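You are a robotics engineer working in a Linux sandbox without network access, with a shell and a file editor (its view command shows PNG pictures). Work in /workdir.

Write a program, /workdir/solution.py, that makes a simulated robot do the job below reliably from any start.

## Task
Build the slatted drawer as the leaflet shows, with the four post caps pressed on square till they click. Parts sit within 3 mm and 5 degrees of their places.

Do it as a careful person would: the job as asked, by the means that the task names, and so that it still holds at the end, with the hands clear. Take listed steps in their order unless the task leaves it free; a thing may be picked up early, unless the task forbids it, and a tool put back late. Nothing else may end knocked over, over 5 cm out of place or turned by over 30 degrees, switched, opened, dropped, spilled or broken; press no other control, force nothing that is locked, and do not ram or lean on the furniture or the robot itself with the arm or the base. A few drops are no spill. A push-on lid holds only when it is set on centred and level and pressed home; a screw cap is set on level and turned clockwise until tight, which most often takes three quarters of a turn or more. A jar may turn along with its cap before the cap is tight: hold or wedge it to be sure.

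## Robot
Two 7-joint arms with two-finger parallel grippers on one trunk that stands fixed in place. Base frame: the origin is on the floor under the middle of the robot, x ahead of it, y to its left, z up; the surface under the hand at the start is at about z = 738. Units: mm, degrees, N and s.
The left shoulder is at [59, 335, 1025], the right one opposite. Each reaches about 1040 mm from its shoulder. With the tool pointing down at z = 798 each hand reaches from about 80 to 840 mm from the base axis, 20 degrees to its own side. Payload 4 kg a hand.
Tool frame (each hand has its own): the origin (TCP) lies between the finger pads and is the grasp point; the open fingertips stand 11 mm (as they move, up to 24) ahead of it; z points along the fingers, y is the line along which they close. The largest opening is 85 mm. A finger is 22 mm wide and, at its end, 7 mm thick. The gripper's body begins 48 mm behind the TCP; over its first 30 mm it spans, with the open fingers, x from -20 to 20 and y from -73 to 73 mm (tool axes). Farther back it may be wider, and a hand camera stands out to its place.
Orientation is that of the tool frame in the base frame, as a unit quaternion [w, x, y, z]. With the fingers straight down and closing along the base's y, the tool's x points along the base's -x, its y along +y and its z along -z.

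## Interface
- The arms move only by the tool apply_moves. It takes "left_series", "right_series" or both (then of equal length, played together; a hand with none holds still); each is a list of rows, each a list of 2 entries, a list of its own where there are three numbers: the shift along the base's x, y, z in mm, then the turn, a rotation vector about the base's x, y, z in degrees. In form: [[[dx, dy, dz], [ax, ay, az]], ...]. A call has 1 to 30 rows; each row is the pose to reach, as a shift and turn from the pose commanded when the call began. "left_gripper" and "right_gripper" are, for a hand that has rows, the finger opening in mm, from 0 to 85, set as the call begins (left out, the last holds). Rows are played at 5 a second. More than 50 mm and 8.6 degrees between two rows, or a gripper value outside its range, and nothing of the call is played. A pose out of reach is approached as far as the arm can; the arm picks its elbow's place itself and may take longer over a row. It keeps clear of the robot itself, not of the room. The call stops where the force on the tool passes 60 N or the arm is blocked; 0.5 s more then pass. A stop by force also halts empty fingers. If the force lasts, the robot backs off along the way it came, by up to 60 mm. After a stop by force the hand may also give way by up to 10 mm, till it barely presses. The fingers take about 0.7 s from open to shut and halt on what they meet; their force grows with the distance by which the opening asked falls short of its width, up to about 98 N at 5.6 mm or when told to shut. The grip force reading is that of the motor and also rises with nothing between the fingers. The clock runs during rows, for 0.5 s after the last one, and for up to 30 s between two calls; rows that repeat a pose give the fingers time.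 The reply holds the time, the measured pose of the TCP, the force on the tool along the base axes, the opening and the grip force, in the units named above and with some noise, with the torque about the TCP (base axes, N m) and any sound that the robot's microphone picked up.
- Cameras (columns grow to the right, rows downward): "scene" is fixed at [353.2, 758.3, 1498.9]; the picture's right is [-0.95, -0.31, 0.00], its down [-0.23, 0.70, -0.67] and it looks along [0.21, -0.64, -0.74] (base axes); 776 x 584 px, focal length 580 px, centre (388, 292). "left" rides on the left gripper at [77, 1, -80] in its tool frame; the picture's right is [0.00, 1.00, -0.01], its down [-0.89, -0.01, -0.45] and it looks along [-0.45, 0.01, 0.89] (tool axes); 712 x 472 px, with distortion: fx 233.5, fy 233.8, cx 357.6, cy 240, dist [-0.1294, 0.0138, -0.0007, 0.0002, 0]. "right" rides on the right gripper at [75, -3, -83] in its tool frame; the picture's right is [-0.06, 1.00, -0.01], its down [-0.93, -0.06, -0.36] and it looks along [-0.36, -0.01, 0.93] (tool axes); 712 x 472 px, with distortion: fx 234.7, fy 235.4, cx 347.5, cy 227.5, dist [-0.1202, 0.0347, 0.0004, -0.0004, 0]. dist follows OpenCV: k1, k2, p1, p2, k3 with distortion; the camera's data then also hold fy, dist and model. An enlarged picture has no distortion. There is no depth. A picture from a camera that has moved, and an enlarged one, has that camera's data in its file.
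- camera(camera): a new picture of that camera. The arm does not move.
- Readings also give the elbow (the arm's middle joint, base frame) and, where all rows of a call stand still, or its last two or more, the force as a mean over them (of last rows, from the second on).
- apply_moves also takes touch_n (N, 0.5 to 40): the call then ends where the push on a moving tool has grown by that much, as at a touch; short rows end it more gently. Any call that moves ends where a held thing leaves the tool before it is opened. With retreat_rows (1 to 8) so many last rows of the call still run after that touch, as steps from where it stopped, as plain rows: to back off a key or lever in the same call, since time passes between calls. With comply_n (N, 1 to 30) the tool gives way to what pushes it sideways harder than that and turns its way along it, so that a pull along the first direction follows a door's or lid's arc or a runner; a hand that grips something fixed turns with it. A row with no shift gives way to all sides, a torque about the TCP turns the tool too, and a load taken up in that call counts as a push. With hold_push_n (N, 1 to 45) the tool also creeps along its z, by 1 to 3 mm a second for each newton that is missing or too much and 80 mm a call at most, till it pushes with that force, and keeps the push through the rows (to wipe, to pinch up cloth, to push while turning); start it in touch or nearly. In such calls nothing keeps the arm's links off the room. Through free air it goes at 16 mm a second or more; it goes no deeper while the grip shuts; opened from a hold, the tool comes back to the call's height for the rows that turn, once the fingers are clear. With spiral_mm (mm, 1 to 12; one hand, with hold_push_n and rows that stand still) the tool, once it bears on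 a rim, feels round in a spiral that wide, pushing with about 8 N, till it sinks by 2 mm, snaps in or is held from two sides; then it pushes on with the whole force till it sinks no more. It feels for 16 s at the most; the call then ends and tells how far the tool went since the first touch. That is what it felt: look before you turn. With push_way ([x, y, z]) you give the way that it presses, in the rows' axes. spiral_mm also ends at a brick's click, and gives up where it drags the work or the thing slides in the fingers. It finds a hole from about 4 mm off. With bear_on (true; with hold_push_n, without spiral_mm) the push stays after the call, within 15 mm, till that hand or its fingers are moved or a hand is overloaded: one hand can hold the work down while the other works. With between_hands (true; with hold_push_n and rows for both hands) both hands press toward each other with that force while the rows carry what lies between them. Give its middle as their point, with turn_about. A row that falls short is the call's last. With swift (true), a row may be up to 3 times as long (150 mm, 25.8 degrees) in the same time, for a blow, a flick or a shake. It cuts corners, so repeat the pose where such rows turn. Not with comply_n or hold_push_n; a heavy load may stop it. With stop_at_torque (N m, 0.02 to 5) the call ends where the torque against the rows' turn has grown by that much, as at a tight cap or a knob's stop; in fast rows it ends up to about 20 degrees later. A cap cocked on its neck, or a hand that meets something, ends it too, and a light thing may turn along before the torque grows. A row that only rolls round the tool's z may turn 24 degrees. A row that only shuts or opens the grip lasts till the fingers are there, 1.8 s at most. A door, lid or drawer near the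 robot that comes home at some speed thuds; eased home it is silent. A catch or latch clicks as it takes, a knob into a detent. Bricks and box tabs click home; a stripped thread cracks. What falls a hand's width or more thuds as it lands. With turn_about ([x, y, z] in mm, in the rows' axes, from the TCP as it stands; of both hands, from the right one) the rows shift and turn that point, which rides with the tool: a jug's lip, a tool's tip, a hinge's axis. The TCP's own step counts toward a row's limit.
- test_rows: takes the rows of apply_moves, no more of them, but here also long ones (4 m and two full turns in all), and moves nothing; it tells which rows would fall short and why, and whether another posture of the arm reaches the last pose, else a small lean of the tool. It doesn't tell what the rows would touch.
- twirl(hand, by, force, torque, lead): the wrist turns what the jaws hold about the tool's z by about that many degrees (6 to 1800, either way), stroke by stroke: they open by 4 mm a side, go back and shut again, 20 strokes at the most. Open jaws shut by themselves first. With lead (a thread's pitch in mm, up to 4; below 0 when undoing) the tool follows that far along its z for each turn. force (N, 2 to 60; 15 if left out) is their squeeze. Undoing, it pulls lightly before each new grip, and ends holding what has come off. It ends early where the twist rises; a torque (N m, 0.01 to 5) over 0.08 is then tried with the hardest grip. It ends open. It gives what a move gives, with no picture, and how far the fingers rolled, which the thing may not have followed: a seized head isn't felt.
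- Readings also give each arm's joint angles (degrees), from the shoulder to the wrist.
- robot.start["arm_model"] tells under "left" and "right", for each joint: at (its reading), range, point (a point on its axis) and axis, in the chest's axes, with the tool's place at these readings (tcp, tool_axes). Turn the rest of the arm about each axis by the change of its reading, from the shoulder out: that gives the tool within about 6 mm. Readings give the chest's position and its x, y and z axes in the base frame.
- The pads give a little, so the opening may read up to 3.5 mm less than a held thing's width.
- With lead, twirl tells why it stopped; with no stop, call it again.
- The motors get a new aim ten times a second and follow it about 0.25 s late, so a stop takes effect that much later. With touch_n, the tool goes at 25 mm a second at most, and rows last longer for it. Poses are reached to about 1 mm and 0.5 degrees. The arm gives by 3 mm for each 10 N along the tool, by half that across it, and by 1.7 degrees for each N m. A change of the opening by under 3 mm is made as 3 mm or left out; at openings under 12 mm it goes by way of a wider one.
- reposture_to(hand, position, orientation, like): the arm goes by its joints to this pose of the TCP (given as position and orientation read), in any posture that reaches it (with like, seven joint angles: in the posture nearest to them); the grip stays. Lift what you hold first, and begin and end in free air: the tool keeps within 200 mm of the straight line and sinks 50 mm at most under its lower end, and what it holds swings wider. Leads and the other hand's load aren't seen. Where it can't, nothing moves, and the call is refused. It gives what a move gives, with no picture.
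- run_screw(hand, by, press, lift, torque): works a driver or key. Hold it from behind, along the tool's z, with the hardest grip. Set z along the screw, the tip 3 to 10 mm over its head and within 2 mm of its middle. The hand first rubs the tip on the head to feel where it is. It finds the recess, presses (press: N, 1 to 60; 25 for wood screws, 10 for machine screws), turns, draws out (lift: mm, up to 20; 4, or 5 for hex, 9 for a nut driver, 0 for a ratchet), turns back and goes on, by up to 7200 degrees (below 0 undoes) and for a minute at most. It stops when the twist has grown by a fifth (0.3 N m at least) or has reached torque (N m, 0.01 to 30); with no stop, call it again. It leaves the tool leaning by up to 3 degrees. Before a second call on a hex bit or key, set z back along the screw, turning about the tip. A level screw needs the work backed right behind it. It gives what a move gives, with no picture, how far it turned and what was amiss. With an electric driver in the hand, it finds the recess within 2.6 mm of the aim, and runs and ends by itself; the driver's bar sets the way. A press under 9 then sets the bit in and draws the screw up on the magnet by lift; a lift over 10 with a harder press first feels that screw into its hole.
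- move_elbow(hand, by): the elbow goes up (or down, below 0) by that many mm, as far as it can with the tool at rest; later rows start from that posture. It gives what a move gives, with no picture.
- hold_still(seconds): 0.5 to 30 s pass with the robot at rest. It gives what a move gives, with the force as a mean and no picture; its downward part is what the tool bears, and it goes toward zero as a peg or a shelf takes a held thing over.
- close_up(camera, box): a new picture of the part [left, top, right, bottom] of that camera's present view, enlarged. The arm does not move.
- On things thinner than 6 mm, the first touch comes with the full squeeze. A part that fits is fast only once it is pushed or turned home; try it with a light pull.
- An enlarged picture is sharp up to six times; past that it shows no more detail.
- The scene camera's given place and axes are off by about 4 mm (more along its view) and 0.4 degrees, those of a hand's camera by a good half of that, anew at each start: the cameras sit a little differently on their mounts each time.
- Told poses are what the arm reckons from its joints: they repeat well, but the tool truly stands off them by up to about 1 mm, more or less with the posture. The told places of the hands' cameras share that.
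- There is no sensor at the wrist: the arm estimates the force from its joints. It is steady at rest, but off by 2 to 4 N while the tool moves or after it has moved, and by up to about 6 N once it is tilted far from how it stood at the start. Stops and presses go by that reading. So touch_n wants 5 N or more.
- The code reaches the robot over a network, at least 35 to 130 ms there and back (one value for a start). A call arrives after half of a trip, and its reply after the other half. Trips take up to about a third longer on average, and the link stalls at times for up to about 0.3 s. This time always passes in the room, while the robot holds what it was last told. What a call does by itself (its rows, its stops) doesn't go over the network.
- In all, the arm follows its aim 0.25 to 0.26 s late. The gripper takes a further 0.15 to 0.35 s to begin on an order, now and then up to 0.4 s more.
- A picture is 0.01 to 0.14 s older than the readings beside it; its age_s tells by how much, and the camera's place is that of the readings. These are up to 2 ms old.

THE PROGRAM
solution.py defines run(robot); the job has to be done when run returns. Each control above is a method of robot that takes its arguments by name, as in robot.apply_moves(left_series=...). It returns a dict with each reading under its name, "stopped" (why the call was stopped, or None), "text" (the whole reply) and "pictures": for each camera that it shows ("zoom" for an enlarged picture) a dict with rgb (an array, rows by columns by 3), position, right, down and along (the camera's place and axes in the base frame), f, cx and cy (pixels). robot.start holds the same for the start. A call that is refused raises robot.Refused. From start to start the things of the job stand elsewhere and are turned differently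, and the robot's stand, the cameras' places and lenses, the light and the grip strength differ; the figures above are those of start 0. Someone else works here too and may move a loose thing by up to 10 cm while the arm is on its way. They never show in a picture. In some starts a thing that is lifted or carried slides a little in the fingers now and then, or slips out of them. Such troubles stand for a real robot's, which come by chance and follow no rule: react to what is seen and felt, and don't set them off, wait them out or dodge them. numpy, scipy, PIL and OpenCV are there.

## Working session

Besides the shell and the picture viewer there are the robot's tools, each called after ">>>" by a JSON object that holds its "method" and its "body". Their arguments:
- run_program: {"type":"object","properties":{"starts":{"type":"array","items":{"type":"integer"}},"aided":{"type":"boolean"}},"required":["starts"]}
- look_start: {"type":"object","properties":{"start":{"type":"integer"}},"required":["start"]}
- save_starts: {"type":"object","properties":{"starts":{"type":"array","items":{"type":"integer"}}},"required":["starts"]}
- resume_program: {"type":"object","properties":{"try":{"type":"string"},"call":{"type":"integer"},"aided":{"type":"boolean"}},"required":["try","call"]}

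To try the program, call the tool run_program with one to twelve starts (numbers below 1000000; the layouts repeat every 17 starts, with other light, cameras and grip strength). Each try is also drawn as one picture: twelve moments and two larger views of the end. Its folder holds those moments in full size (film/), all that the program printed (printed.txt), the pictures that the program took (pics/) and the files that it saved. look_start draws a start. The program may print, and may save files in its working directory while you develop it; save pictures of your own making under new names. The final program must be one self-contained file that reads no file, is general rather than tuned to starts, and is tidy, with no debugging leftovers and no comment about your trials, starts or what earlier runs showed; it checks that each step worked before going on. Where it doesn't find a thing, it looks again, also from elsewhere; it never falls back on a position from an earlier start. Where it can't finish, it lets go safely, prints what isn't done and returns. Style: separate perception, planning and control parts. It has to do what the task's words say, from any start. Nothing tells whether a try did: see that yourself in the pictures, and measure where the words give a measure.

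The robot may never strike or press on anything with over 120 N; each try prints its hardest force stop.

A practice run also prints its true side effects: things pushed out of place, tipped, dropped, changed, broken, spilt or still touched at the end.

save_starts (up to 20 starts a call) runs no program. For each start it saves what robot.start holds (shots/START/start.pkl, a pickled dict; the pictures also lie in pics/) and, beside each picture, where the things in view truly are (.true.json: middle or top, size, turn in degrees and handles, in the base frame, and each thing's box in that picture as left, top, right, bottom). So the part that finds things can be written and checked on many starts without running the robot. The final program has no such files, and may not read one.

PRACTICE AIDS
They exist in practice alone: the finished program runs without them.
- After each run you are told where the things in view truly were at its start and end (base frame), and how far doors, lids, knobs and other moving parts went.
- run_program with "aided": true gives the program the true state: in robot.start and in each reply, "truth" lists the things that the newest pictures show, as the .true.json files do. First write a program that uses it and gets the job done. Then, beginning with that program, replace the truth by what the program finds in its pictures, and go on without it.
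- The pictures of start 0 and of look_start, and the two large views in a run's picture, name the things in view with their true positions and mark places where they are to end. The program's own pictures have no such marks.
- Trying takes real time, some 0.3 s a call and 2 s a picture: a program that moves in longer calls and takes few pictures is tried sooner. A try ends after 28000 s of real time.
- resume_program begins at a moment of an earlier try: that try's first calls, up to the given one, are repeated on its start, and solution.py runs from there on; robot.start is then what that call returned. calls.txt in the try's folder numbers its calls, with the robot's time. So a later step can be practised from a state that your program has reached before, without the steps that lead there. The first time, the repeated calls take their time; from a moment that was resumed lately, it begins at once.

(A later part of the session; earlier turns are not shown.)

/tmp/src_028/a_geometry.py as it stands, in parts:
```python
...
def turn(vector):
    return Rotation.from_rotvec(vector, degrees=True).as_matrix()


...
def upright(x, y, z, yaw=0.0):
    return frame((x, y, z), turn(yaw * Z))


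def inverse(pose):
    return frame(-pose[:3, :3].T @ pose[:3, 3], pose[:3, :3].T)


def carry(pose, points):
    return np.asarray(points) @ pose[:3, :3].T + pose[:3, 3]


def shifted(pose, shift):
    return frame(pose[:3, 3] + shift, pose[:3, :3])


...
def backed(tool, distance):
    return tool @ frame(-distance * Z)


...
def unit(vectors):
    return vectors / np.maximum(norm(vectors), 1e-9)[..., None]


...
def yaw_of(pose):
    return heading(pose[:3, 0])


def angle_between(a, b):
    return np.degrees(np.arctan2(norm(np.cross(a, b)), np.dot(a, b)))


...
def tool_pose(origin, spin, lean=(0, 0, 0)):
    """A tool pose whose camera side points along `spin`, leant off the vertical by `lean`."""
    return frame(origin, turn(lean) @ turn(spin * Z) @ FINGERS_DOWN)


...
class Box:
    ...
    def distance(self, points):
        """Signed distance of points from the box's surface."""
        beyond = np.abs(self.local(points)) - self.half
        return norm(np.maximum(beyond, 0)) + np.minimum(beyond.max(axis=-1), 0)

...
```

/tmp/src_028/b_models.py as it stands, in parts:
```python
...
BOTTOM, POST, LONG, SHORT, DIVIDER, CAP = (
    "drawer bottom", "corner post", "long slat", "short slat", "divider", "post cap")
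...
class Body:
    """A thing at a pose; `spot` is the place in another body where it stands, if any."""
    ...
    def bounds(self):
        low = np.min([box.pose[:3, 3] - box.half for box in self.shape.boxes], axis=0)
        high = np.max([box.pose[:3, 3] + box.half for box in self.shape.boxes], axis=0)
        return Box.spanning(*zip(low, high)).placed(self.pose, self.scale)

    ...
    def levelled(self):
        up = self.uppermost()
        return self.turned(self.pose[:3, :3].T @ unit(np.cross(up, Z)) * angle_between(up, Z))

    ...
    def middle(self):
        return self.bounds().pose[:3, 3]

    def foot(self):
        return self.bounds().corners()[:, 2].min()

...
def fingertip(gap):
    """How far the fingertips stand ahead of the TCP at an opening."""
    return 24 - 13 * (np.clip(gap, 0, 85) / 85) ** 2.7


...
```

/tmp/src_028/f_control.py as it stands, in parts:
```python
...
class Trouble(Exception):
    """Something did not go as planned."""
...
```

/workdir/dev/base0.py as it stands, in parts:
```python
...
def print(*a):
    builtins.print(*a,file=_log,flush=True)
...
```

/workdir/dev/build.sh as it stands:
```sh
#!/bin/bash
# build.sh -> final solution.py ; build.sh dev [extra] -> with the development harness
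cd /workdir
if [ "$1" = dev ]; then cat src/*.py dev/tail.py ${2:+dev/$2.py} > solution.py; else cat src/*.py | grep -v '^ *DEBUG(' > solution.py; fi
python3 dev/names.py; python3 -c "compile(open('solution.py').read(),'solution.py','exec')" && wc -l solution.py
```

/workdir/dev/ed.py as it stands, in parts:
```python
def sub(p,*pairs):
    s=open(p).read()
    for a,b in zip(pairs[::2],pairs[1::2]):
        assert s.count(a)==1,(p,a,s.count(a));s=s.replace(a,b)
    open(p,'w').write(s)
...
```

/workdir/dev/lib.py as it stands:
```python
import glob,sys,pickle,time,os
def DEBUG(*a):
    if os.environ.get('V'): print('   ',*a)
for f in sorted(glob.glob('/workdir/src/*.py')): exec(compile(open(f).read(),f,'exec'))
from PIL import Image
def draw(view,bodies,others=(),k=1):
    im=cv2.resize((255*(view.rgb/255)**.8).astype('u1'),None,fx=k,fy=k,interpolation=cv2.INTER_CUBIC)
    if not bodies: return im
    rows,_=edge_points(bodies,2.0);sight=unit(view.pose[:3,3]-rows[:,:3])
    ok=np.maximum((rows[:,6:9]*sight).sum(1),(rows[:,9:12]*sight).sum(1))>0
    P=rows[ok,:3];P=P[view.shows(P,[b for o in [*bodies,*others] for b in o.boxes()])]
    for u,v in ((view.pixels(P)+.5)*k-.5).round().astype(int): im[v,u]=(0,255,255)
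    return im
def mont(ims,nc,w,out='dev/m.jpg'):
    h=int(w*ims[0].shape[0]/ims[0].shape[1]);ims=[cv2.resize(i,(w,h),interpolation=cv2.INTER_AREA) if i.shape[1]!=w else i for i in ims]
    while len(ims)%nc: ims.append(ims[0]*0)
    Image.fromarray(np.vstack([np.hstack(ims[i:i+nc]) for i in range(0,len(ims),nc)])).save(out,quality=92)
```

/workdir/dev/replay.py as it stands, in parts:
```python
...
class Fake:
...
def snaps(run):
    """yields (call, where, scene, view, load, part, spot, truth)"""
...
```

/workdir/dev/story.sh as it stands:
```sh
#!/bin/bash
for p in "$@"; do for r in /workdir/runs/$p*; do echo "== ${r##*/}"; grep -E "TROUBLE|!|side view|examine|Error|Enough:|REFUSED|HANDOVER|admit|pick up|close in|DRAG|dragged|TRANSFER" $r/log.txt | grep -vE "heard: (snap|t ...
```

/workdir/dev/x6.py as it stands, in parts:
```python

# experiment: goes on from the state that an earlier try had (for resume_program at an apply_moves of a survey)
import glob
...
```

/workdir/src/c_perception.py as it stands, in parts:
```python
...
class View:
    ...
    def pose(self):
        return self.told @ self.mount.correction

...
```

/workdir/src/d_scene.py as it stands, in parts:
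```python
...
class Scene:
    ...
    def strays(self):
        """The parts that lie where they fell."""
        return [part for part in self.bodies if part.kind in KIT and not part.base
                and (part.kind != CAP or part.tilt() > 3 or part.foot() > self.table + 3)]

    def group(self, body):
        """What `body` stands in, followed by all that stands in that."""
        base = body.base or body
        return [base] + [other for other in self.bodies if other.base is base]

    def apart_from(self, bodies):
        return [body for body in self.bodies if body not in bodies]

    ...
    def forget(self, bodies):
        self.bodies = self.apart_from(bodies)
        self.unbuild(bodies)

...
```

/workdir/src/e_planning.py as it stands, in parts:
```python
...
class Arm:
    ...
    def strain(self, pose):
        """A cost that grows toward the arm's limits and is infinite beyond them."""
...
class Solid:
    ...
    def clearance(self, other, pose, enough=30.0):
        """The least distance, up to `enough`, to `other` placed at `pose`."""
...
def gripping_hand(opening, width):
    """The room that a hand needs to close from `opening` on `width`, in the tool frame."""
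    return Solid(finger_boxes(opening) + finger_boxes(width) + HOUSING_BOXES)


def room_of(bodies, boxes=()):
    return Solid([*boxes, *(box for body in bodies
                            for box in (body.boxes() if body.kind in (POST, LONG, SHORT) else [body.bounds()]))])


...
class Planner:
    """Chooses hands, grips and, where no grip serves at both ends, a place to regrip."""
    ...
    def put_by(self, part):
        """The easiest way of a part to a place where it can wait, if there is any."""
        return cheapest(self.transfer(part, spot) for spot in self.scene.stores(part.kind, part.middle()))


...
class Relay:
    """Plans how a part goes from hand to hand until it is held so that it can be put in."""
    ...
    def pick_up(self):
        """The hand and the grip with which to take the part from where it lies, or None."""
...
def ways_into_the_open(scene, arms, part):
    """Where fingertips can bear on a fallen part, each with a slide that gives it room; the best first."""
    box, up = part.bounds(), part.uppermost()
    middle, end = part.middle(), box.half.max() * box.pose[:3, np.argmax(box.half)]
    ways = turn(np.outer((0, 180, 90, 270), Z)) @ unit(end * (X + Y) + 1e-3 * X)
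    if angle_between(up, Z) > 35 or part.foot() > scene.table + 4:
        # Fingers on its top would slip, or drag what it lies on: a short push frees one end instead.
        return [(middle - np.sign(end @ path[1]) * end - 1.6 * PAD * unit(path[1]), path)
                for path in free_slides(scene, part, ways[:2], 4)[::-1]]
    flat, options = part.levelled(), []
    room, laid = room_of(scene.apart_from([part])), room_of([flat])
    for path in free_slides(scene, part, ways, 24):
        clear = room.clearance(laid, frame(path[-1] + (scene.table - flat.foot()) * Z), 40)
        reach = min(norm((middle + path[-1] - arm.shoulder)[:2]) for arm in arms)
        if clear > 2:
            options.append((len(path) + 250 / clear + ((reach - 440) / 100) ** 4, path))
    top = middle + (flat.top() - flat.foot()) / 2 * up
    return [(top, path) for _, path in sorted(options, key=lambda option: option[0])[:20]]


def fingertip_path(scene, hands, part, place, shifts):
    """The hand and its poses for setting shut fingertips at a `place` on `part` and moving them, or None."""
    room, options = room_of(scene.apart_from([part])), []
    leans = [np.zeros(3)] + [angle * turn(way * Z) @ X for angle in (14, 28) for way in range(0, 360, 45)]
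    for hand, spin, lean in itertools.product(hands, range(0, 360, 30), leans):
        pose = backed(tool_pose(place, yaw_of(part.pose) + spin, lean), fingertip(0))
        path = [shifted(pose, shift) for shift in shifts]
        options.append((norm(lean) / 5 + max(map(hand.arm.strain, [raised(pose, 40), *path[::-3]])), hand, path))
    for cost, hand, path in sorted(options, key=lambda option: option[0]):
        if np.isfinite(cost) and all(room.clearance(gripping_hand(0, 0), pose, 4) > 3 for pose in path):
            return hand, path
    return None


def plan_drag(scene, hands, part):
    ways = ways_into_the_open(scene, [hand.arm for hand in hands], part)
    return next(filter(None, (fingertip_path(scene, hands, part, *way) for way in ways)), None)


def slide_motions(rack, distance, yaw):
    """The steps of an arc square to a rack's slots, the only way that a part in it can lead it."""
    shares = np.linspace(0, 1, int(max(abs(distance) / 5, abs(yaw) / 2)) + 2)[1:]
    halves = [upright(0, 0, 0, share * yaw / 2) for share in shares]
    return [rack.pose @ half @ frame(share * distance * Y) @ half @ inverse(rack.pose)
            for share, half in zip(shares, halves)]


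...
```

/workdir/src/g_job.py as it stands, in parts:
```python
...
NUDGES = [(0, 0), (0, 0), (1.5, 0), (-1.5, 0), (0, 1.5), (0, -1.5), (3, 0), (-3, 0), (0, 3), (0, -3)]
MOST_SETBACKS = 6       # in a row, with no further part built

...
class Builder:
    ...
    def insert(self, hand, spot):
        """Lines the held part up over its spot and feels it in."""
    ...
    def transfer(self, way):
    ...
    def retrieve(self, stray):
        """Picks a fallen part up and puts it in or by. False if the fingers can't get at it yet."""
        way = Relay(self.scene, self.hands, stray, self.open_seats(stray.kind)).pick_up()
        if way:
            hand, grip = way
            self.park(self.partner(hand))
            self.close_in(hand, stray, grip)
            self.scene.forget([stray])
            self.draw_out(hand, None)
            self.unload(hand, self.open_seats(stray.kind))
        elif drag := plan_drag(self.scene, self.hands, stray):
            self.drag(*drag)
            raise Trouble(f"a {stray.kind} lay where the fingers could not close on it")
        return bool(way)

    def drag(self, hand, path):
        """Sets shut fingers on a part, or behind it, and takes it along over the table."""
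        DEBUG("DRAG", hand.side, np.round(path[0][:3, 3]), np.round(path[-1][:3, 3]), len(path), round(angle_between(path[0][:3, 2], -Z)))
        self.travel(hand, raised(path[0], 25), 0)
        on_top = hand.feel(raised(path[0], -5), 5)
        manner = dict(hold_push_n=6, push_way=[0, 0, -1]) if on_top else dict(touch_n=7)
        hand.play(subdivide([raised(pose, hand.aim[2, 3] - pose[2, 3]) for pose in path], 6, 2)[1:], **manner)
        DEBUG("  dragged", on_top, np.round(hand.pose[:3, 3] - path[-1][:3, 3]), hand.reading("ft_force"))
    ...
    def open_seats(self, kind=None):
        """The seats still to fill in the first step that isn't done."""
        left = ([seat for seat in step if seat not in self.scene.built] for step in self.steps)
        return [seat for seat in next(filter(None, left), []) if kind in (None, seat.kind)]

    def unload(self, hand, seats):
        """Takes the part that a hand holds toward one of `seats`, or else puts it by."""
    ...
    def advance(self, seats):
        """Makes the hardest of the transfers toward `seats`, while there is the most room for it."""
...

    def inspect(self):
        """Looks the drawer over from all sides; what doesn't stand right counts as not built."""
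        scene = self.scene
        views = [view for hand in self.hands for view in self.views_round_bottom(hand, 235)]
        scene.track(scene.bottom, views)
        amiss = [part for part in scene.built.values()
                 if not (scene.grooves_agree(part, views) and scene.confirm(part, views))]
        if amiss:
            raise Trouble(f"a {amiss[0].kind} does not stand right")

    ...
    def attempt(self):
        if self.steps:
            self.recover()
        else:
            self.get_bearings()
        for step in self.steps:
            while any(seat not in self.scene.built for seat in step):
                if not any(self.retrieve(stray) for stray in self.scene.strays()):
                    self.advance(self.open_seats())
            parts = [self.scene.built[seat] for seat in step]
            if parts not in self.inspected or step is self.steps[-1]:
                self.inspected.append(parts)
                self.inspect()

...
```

```bash
cd /workdir && cat > dev/t48.py <<'E'
exec(open('/workdir/dev/replay.py').read())
run='030_start289'
s=[s for s in snaps(run) if 'survey' in s.where and 493<s.i][0];S=s.S
R=Fake(run);B=Builder(R);B.scene=S
S.forget([b for b in S.bodies if b.kind==DIVIDER or (b.kind==CAP and not b.base)])
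rng=np.random.default_rng(int(sys.argv[1]))
for k in range(9):
    x,y,a=rng.uniform(22,92)*rng.choice([-1,1]),rng.uniform(-48,48),rng.uniform(0,90)
    cap=Body(CAP,S.bottom.pose@upright(x*S.scale,y*S.scale,0,a),S.scale)
    if k==0 and sys.argv[1]=='0': cap=Body(CAP,upright(565,120,S.bottom.pose[2,3],104),S.scale)
    if room_of(S.apart_from([S.bottom])).clearance(room_of([cap]),np.eye(4))<0: continue
    S.bodies.append(cap);t=time.time()
    w=Relay(S,B.hands,cap,[]).pick_up();d=None;w2=None
    if not w:
        d=plan_drag(S,B.hands,cap)
    loc=lambda:(carry(inverse(S.bottom.pose),cap.middle())[:2]/S.scale).round()
    a0=loc()
    if d:
        cap.pose=shifted(cap.pose,d[1][-1][:3,3]-d[1][0][:3,3]);w2=Relay(S,B.hands,cap,[]).pick_up()
    print(a0,round(a),'pick',bool(w),'drag',bool(d) and round(angle_between(d[1][0][:3,2],-Z)),loc(),'then',bool(w2),round(time.time()-t),flush=True)
    S.forget([cap])
E
export OMP_NUM_THREADS=1; (timeout 560 python3 dev/t48.py 0 > /tmp/a0.txt 2>&1 & timeout 560 python3 dev/t48.py 1 > /tmp/a1.txt 2>&1; wait); cat /tmp/a0.txt /tmp/a1.txt
```

```text
[ 81. -44.] 1 pick False drag False [ 81. -44.] then False 6
[-79.  40.] 55 pick False drag False [-79.  40.] then False 4
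[73. 42.] 73 pick False drag False [73. 42.] then False 9
[22. 34.] 3 pick True drag False [22. 34.] then False 3
[73. 35.] 49 pick False drag False [73. 35.] then False 8
[-43.  -7.] 3 pick False drag 14 [-91. -10.] then False 8
[-31.  14.] 55 pick False drag 14 [-67. -38.] then False 6
[49. 48.] 88 pick False drag False [49. 48.] then False 9
[70. 18.] 35 pick False drag 14 [83. 27.] then False 12
[ 58. -34.] 85 pick False drag False [ 58. -34.] then False 8
[44. -7.] 74 pick False drag 14 [ 35. -38.] then False 7
[ 51. -45.] 68 pick False drag False [ 51. -45.] then False 8
[ 60. -16.] 71 pick False drag False [ 60. -16.] then False 13
[-43. -35.] 36 pick False drag 14 [-56. -45.] then False 10
[-36. -23.] 68 pick True drag False [-36. -23.] then False 3
[-42.  46.] 87 pick False drag False [-42.  46.] then False 9
[-73.   4.] 25 pick False drag 14 [-87.  -3.] then False 12
[-33.   2.] 10 pick True drag False [-33.   2.] then False 3
```

```bash
cd /workdir && grep -H "slipped out" runs/0*/log.txt | grep TROUBLE | cut -c6-90 | awk '{print $1,$2,$3,$5,$6,$7}' | column -c 200; ls -d runs/0[12]*_* runs/030* | wc -l
```

```text
121bash: column: command not found
```

```bash
cd /workdir && grep -H -B1 "slipped out" runs/0*/log.txt | grep -E "slipped|row" | sed 's/runs.//; s/.log.txt//; s/apply_moves//; s/: the held.*//; s/slipped out.*//; s/TROUBLE//' | tr -s ' ' | cut -c1-90
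```

```text
011_start1-111 207.6 ! stopped in row 7 (left hand)
011_start1:111 207.6 a corner post 
011_start5- 77 153.7 ! stopped in row 5 (right hand)
011_start5: 78 155.0 a corner post 
014_start108- 82 164.6 ! heard: thud / stopped in row 8 (right hand)
014_start108: 83 165.8 a corner post 
014_start111-275 521.3 ! heard: thud / stopped in row 15 (left hand)
014_start111:276 522.6 a short slat 
017_start11-310 686.6 ! stopped in row 8 (left hand)
017_start11:311 687.9 a long slat 
017_start14-320 664.0 ! stopped in row 8 (left hand)
017_start14:320 664.0 a long slat 
017_start14-513 1018.3 ! stopped in row 4 (right hand)
017_start14:514 1019.6 a post cap 
017_start16-107 205.0 ! stopped in row 5 (right hand)
017_start16:108 206.3 a corner post 
017_start6- 65 127.7 ! heard: thud / stopped in row 15 (right hand)
017_start6: 66 128.9 a corner post 
017_start8-312 635.6 ! stopped in row 5 (left hand)
017_start8:312 635.6 a divider 
017_start8-526 1093.0 ! stopped in row 8 (left hand)
017_start8:526 1093.0 a divider 
017_start9-185 374.1 ! heard: thud / stopped in row 17 (left hand)
017_start9:186 375.4 a short slat 
025_start214-253 493.8 ! stopped in row 7 (left hand)
025_start214:253 493.8 a divider 
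025_start214-314 591.9 ! heard: thud / stopped in row 10 (right hand)
025_start214:315 593.2 a post cap 
025_start216-346 700.1 ! heard: thud / stopped in row 14 (left hand)
025_start216:347 701.3 a post cap 
027_start253-335 682.6 ! heard: thud / stopped in row 6 (right hand)
027_start253:336 683.9 a post cap 
028_start262-283 584.4 ! heard: thud / stopped in row 9 (right hand)
028_start262:284 585.8 a post cap 
028_start262-379 729.8 ! heard: thud / stopped in row 9 (right hand)
028_start262:380 731.0 a post cap 
029_start282- 90 177.1 ! stopped in row 7 (right hand)
029_start282: 90 177.1 a corner post 
029_start282-453 895.2 ! stopped in row 5 (left hand)
029_start282:454 896.5 a short slat 
029_start282-541 1075.1 ! stopped in row 6 (left hand)
029_start282:541 1075.1 a divider 
029_start284-409 845.8 ! heard: thud / stopped in row 5 (left hand)
029_start284:410 847.0 a divider 
030_start290-190 361.5 ! heard: thud / stopped in row 7 (left hand)
030_start290:191 362.8 a corner post 
030_start290-256 497.0 ! heard: thud / stopped in row 15 (right hand)
030_start290:257 498.2 a corner post 
030_start290-379 750.1 ! stopped in row 5 (left hand)
030_start290:380 751.3 a long slat 
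```

```bash
cd /workdir && python3 - <<'E'
import sys; sys.path.insert(0,'dev')
from ed import sub
sub('src/d_scene.py','''    def group(self, body):
''','''    def walled_in(self, part):
        """Whether a part is a cap that has fallen into the drawer."""
        return part.kind == CAP and self.bottom.bounds().distance(part.middle() - 20 * Z) < 0

    def group(self, body):
''')
sub('src/e_planning.py','''    ways = turn(np.outer((0, 180, 90, 270), Z)) @ unit(end * (X + Y) + 1e-3 * X)
''','''    ways = turn(np.outer((0, 180, 90, 270), Z)) @ unit(end * (X + Y) + 1e-3 * X)
    flat, options = part.levelled(), []
    top = middle + (flat.top() - flat.foot()) / 2 * up
    if scene.walled_in(part):
        inward = (scene.bottom.middle() - middle) * (X + Y)
        return [(top + offset * unit(inward), np.linspace(0, inward, 8)) for offset in (0, 8)]
''','''    flat, options = part.levelled(), []
    room, laid''','''    room, laid''','''    top = middle + (flat.top() - flat.foot()) / 2 * up
    return [(top, path)''','''    return [(top, path)''','for angle in (14, 28) for way in range(0, 360, 45)]','for angle in (14, 28, 38) for way in range(0, 360, 30)]',
'''itertools.product(hands, range(0, 360, 30), leans)''','''itertools.product(hands, range(0, 360, 15), leans)''')
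E
export OMP_NUM_THREADS=1; (timeout 560 python3 dev/t48.py 0 > /tmp/a0.txt 2>&1 & timeout 560 python3 dev/t48.py 1 > /tmp/a1.txt 2>&1; wait); cat /tmp/a0.txt /tmp/a1.txt
```

```text
[ 81. -44.] 1 pick False drag False [ 81. -44.] then False 13
[-79.  40.] 55 pick False drag False [-79.  40.] then False 18
[73. 42.] 73 pick False drag False [73. 42.] then False 18
[22. 34.] 3 pick True drag False [22. 34.] then False 3
[73. 35.] 49 pick False drag False [73. 35.] then False 16
[-43.  -7.] 3 pick False drag 0 [-0.  0.] then True 7
[-31.  14.] 55 pick False drag 0 [-0.  0.] then True 6
[49. 48.] 88 pick False drag 14 [-0.  0.] then True 6
[70. 18.] 35 pick False drag 14 [-0.  0.] then True 15
[ 58. -34.] 85 pick False drag 14 [-0.  0.] then True 6
[44. -7.] 74 pick False drag 0 [-0.  0.] then True 7
[ 51. -45.] 68 pick False drag 14 [-0.  0.] then True 9
[ 60. -16.] 71 pick False drag 14 [-0.  0.] then True 7
[-43. -35.] 36 pick False drag 14 [-0.  0.] then True 6
[-36. -23.] 68 pick True drag False [-36. -23.] then False 3
[-42.  46.] 87 pick False drag 14 [-0.  0.] then True 8
[-73.   4.] 25 pick False drag 14 [-0.  0.] then True 8
[-33.   2.] 10 pick True drag False [-33.   2.] then False 3
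```

```bash
cd /workdir && cat > dev/t49.py <<'E'
exec(open('/workdir/dev/replay.py').read())
run='030_start289'
s=[s for s in snaps(run) if 'survey' in s.where and 493<s.i][0];S=s.S
R=Fake(run);B=Builder(R);B.scene=S
S.forget([b for b in S.bodies if b.kind==DIVIDER or (b.kind==CAP and not b.base)])
cap=Body(CAP,upright(565,120,S.bottom.pose[2,3],104),S.scale);print(S.scale)
room=room_of(S.bodies);inward=unit((S.bottom.middle()-cap.middle())*(X+Y))
for off in (0,8):
  top=cap.middle()+7*Z+off*inward;res=[]
  for ang in (14,22,30,38):
    for way in range(0,360,15):
        for spin in range(0,360,15):
            pose=backed(tool_pose(top,yaw_of(S.bottom.pose)+spin,ang*turn(way*Z)@X),fingertip(0))
            if pose[:3,2]@inward>0: continue
            res.append((round(room.clearance(gripping_hand(0,0),pose,10),1),ang,way,spin,[round(h.arm.strain(pose),1) for h in B.hands]))
  res.sort(key=lambda r:-r[0]);print(off,*res[:6],sep='\n  ')
E
OMP_NUM_THREADS=1 python3 dev/t49.py | sed 's/np.float64//g'
```

```text
0.9454183287054668
0
  ((9.1), 38, 345, 270, [(0.0), (0.4)])
  ((8.2), 38, 330, 270, [(0.0), (1.9)])
  ((7.6), 38, 330, 255, [(0.0), (1.9)])
  ((6.6), 30, 345, 270, [(0.0), (0.2)])
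  ((5.8), 38, 345, 255, [(0.0), (0.4)])
  ((5.7), 38, 330, 285, [(0.0), (1.9)])
8
  (10, 30, 345, 270, [(0.0), (0.3)])
  ((9.5), 38, 345, 270, [(0.0), (0.4)])
  ((7.9), 30, 330, 270, [(0.0), (1.8)])
  ((7.6), 30, 0, 270, [(0.0), (0.0)])
  ((7.2), 30, 345, 255, [(0.0), (0.3)])
  ((6.7), 30, 330, 240, [(0.0), (1.8)])
```

```bash
cd /workdir && python3 - <<'E'
import sys; sys.path.insert(0,'dev')
from ed import sub
sub('src/e_planning.py','''[(top + offset * unit(inward), np.linspace(0, inward, 8)) for offset in (0, 8)]''','''[(top, np.linspace(0, share * inward, 8)) for share in (1, 0.5)]''')
sub('src/g_job.py','''            self.unload(hand, self.open_seats(stray.kind))
        elif drag := plan_drag(self.scene, self.hands, stray):
            self.drag(*drag)
            raise Trouble(f"a {stray.kind} lay where the fingers could not close on it")
        return bool(way)
''','''            self.unload(hand, self.open_seats(stray.kind))
        elif self.scene.walled_in(stray) and (way := self.way_out_for_divider()):
            self.transfer(way)
        elif drag := plan_drag(self.scene, self.hands, stray):
            self.drag(*drag)
            raise Trouble(f"a {stray.kind} lay where the fingers could not close on it")
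        return bool(way)

    def way_out_for_divider(self):
        """A transfer of the divider out of the drawer, as a hand only fits in there without it."""
        planner = Planner(self.scene, self.hands, DIVIDER)
        return next((planner.put_by(part) for part in self.scene.built.values() if part.kind == DIVIDER), None)
''')
E
export OMP_NUM_THREADS=1; timeout 560 python3 dev/t48.py 0 | head -5; dev/build.sh dev x6
```

```text
[ 81. -44.] 1 pick False drag False [ 81. -44.] then False 15
[-79.  40.] 55 pick False drag False [-79.  40.] then False 18
[73. 42.] 73 pick False drag 28 [37. 21.] then True 16
[22. 34.] 3 pick True drag False [22. 34.] then False 3
[73. 35.] 49 pick False drag 28 [37. 17.] then True 18
2741 solution.pyTraceback (most recent call last):
  File "/workdir/dev/t48.py", line 20, in <module>
    print(a0,round(a),'pick',bool(w),'drag',bool(d) and round(angle_between(d[1][0][:3,2],-Z)),loc(),'then',bool(w2),round(time.time()-t),flush=True)
    ~~~~~^^^^^^^^^^^^^^^^^^^^^^^^^^^^^^^^^^^^^^^^^^^^^^^^^^^^^^^^^^^^^^^^^^^^^^^^^^^^^^^^^^^^^^^^^^^^^^^^^^^^^^^^^^^^^^^^^^^^^^^^^^^^^^^^^^^^^^^^^^^^
BrokenPipeError: [Errno 32] Broken pipe
Exception ignored on flushing sys.stdout:
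BrokenPipeError: [Errno 32] Broken pipe
```

>>> {"method": "resume_program", "body": {"try": "030_start289", "call": 495, "aided": true}}

```text
start 289: the program ran to its end; ended at 15208 s after 5801 calls; force stops 0; side effects: none; picture: runs/035_start289/film.png
truly, at the start (base frame, mm): drawer bottom middle [531.0, 40.0, 747.0], turned -85.0 degrees; corner post middle [680.0, -174.0, 798.0], turned 140.0 degrees; corner post middle [645.0, -216.0, 798.0], turned 44.0 degrees; corner post middle [610.0, -258.0, 798.0], turned -40.0 degrees; corner post middle [575.0, -300.0, 798.0], turned -42.0 degrees; long slat middle [432.0, 406.0, 771.0], turned 74.0 degrees; long slat middle [463.0, 397.0, 771.0], turned 74.0 degrees; long slat middle [494.0, 389.0, 771.0], turned 74.0 degrees; long slat middle [525.0, 380.0, 771.0], turned 74.0 degrees; short slat middle [694.0, 316.0, 771.0], turned 71.0 degrees; short slat middle [725.0, 305.0, 771.0], turned 71.0 degrees; short slat middle [755.0, 294.0, 771.0], turned 71.0 degrees; short slat middle [785.0, 284.0, 771.0], turned 71.0 degrees; divider middle [816.0, 273.0, 795.0], turned 71.0 degrees; post cap middle [564.0, -158.0, 745.0], turned -4.0 degrees; post cap middle [326.0, -105.0, 745.0], turned 94.0 degrees
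truly, at the end (base frame, mm): drawer bottom middle [528.0, 43.0, 747.0], turned -84.0 degrees; corner post middle [583.0, 158.0, 796.0], turned -174.0 degrees; corner post middle [606.0, -59.0, 796.0], turned 96.0 degrees; corner post middle [474.0, -73.0, 796.0], turned 7.0 degrees; corner post middle [451.0, 144.0, 796.0], turned -84.0 degrees; long slat middle [462.0, 36.0, 820.0], turned -84.0 degrees; long slat middle [462.0, 35.0, 777.0], turned -84.0 degrees; long slat middle [595.0, 50.0, 777.0], turned -84.0 degrees; long slat middle [595.0, 49.0, 820.0], turned -84.0 degrees; short slat middle [518.0, 152.0, 777.0], turned 6.0 degrees; short slat middle [540.0, -66.0, 777.0], turned -174.0 degrees; short slat middle [518.0, 152.0, 820.0], turned 6.0 degrees; short slat middle [540.0, -66.0, 820.0], turned -174.0 degrees; divider middle [717.0, 303.0, 795.0], turned 76.0 degrees; post cap middle [474.0, -73.0, 848.0], turned -174.0 degrees; post cap middle [451.0, 144.0, 848.0], turned 95.0 degrees
Not done: a post cap lay where the fingers could not close on it. Not in place: 1 x divider, 1 x post cap
```

```bash
cd /workdir && N=40 dev/story.sh 035
```

```text
== 035_start289
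 34  974.5 TROUBLE no post cap can be taken to its place
 77 1056.5   admit post cap 0.93 0 at(565 120 760, -76)
 77 1056.5 TRANSFER divider left tilt 0 cost 0.8 stopover [ 0. 34. 28.]
 90 1089.7 TRANSFER divider left tilt 0 cost 0.8 seat [0. 0. 0.]
104 1129.4 TRANSFER divider left tilt 0 cost 0.8 stopover [ 0. 34. 28.]
117 1157.1 TRANSFER divider left tilt 0 cost 0.8 seat [0. 0. 0.]
131 1196.5 TRANSFER divider left tilt 0 cost 0.8 stopover [ 0. 34. 28.]
144 1224.1 TRANSFER divider left tilt 0 cost 0.8 seat [0. 0. 0.]
158 1263.2 TRANSFER divider left tilt 0 cost 0.8 stopover [ 0. 34. 28.]
171 1290.9 TRANSFER divider left tilt 0 cost 0.8 seat [0. 0. 0.]
185 1331.0 TRANSFER divider left tilt 0 cost 0.8 stopover [ 0. 34. 28.]
198 1358.6 TRANSFER divider left tilt 0 cost 0.8 seat [0. 0. 0.]
212 1397.9 TRANSFER divider left tilt 0 cost 0.8 stopover [ 0. 34. 28.]
225 1425.3 TRANSFER divider left tilt 0 cost 0.8 seat [0. 0. 0.]
244 1480.6   side view 0.98 [-1.6 -0.7 5.8 | -0.1 0.6 -0.2]
244 1480.6   examine 0.0 [0.0 -4.1 -4.1 | 0.0 0.0 0.0]  err(-0.1 0.1 -0.1, -0.9 tilt 45)
253 1500.8 TRANSFER divider left tilt 0 cost 0.8 stopover [ 0. 34. 28.]
266 1528.3 TRANSFER divider left tilt 0 cost 0.8 seat [0. 0. 0.]
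281 1568.8 TRANSFER divider left tilt 0 cost 0.8 stopover [ 0. 34. 28.]
294 1596.8 TRANSFER divider left tilt 0 cost 0.8 seat [0. 0. 0.]
308 1636.4 TRANSFER divider left tilt 0 cost 0.8 stopover [ 0. 34. 28.]
321 1663.9 TRANSFER divider left tilt 0 cost 0.8 seat [0. 0. 0.]
335 1703.3 TRANSFER divider left tilt 0 cost 0.8 stopover [ 0. 34. 28.]
348 1731.2 TRANSFER divider left tilt 0 cost 0.8 seat [0. 0. 0.]
362 1771.8 TRANSFER divider left tilt 0 cost 0.8 stopover [ 0. 34. 28.]
375 1799.4 TRANSFER divider left tilt 0 cost 0.8 seat [0. 0. 0.]
389 1839.0 TRANSFER divider left tilt 0 cost 0.8 stopover [ 0. 34. 28.]
402 1866.7 TRANSFER divider left tilt 0 cost 0.8 seat [0. 0. 0.]
416 1906.3 TRANSFER divider left tilt 0 cost 0.8 stopover [ 0. 34. 28.]
429 1933.7 TRANSFER divider left tilt 0 cost 0.8 seat [0. 0. 0.]
443 1973.7 TRANSFER divider left tilt 0 cost 0.8 stopover [ 0. 34. 28.]
456 2001.4 TRANSFER divider left tilt 0 cost 0.8 seat [0. 0. 0.]
475 2056.3   side view 0.95 [-1.6 0.2 5.1 | -0.1 0.9 -0.4]
475 2056.3   examine 0.0 [0.0 -3.6 -3.6 | 0.0 0.0 0.0]  err(0.1 0.5 0.1, -1.2 tilt 45)
484 2076.2 TRANSFER divider left tilt 0 cost 0.8 stopover [ 0. 34. 28.]
497 2103.7 TRANSFER divider left tilt 0 cost 0.8 seat [0. 0. 0.]
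511 2143.3 TRANSFER divider left tilt 0 cost 0.8 stopover [ 0. 34. 28.]
524 2170.4 TRANSFER divider left tilt 0 cost 0.8 seat [0. 0. 0.]
538 2210.1 TRANSFER divider left tilt 0 cost 0.8 stopover [ 0. 34. 28.]
551 2237.9 TRANSFER divider left tilt 0 cost 0.8 seat [0. 0. 0.]
```

```bash
cd /workdir && grep -E "DRAG|dragged|admit|TROUBLE" runs/035_start289/log.txt | cut -c1-150 | tail -20; rm -rf runs/035_start289/pics runs/035_start289/tape.pkl; python3 - <<'E'
import sys; sys.path.insert(0,'dev')
from ed import sub
sub('src/e_planning.py','for share in (1, 0.5)]','for share in (1, 0.5, 0.2)]','''def slide_motions(''','''def way_out_for_divider(scene, hands, stray):
    """A transfer of the divider out of the drawer, if the fingers then get at a cap that fell in."""
    for divider in scene.built.values():
        if divider.kind == DIVIDER and scene.walled_in(stray):
            opened = copy(scene)
            opened.forget([divider])
            if plan_drag(opened, hands, stray):
                return Planner(scene, hands, DIVIDER).put_by(divider)
    return None


def slide_motions(''')
sub('src/g_job.py','''        elif self.scene.walled_in(stray) and (way := self.way_out_for_divider()):
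            self.transfer(way)
''','''        elif way := way_out_for_divider(self.scene, self.hands, stray):
            self.transfer(way)
''','''    def way_out_for_divider(self):
        """A transfer of the divider out of the drawer, as a hand only fits in there without it."""
        planner = Planner(self.scene, self.hands, DIVIDER)
        return next((planner.put_by(part) for part in self.scene.built.values() if part.kind == DIVIDER), None)

''','','''        for step in self.steps:
            while any(seat not in self.scene.built for seat in step):
                if not any(self.retrieve(stray) for stray in self.scene.strays()):
                    self.advance(self.open_seats())
            parts = [self.scene.built[seat] for seat in step]
''','''        for step in self.steps:
            parts = self.carry_out(step)
''','''    def inspect(self):
''','''    def carry_out(self, step):
        """Fills the seats of a step, and returns the parts in them."""
        for _ in range(MOST_TRANSFERS):
            parts = [self.scene.built.get(seat) for seat in step]
            if all(parts):
                return parts
            if not any(self.retrieve(stray) for stray in self.scene.strays()):
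                self.advance(self.open_seats())
        raise Trouble(f"there is no headway with a {step[0].kind}")

    def inspect(self):
''','''MOST_SETBACKS = 6 ''','''MOST_TRANSFERS = 16     # in one go at a step
MOST_SETBACKS = 6 ''')
E
export OMP_NUM_THREADS=1; sed -i 's/for k in range(9)/for k in range(3)/' dev/t48.py; timeout 560 python3 dev/t48.py 0; dev/build.sh dev x6
```

```text
 77 1056.5   admit post cap 0.93 0 at(565 120 760, -76)
5597 14754.1 DRAG left [559. 110. 788.] [541.  72. 788.] 8 28
5600 14774.1   dragged True [-1.  0.  1.] [0.4, -0.3, -0.1]
5601 14775.5 TROUBLE a post cap lay where the fingers could not close on it
5646 14860.4   admit post cap 0.99 0 at(556 111 760, -173)
5646 14860.4 DRAG left [551. 101. 788.] [537.  67. 788.] 8 28
5649 14881.3   dragged True [ 0.  0. -1.] [-2.3, 0.7, 3.1]
5650 14882.7 TROUBLE a post cap lay where the fingers could not close on it
5695 14962.6   admit post cap 0.98 0 at(556 110 760, -84)
5695 14962.6 DRAG left [551. 100. 788.] [536.  67. 788.] 8 28
5698 14983.5   dragged True [ 0. -1.  3.] [-0.2, -0.3, 2.4]
5699 14984.9 TROUBLE a post cap lay where the fingers could not close on it
5745 15071.1   admit post cap 0.99 0 at(556 106 760, -84)
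5745 15071.1 DRAG left [550.  97. 788.] [536.  65. 788.] 8 28
5748 15092.9   dragged True [ 0. -1.  4.] [-0.8, 0.5, 3.1]
5749 15094.3 TROUBLE a post cap lay where the fingers could not close on it
5794 15179.9   admit post cap 0.99 0 at(550 95 760, 99)
5794 15179.9 DRAG left [545.  92. 790.] [523.  41. 790.] 8 14
5798 15200.5   dragged True [ 0. -0. -1.] [-0.3, 0.5, 1.7]
5799 15201.8 TROUBLE a post cap lay where the fingers could not close on it
[ 81. -44.] 1 pick False drag False [ 81. -44.] then False 18
[-79.  40.] 55 pick False drag 38 [-63.  32.] then False 24
[73. 42.] 73 pick False drag 28 [37. 21.] then True 13
2755 solution.py
```

```bash
cd /workdir && python3 - <<'E'
import sys,re; sys.path.insert(0,'dev')
from ed import sub
s=open('src/e_planning.py').read()
a=s.index('def way_out_for_divider');b=s.index('def slide_motions(')
open('src/e_planning.py','w').write(s[:a]+s[b:])
sub('src/e_planning.py','''    flat, options = part.levelled(), []
    top = middle + (flat.top() - flat.foot()) / 2 * up
    if scene.walled_in(part):
        inward = (scene.bottom.middle() - middle) * (X + Y)
        return [(top, np.linspace(0, share * inward, 8)) for share in (1, 0.5, 0.2)]
''','','''    room, laid''','''    flat, options = part.levelled(), []
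    room, laid''','''    return [(top, path)''','''    top = middle + (flat.top() - flat.foot()) / 2 * up
    return [(top, path)''','for angle in (14, 28, 38) for way in range(0, 360, 30)]','for angle in (14, 28) for way in range(0, 360, 45)]','range(0, 360, 15), leans)','range(0, 360, 30), leans)')
sub('src/g_job.py','''        elif way := way_out_for_divider(self.scene, self.hands, stray):
            self.transfer(way)
''','')
sub('src/d_scene.py','''    def walled_in(self, part):
        """Whether a part is a cap that has fallen into the drawer."""
        return part.kind == CAP and self.bottom.bounds().distance(part.middle() - 20 * Z) < 0

''','')
E
diff <(cat runs/030_start281/solution.py | head -2610) <(cat src/*.py) | grep -c '^[<>]'; dev/build.sh dev; cat dev/sum.sh
```

```text
59
2713 solution.py
#!/bin/bash
for r in /workdir/runs/$1*; do echo "== ${r##*/} snaps $(grep -c 'heard: snap' $r/log.txt) $(grep END $r/log.txt | cut -c16-)"; grep -E "TROUBLE|!|side view|Error|REFUSED|HANDOVER|admit|pick up|close in" $r/log.txt | grep -vE "heard: (snap|thud)$|reposture_to $" | sed -E 's/side view \[[^]]*\]/side view/; s/; the commanded.*//' | cut -c1-150; done
```

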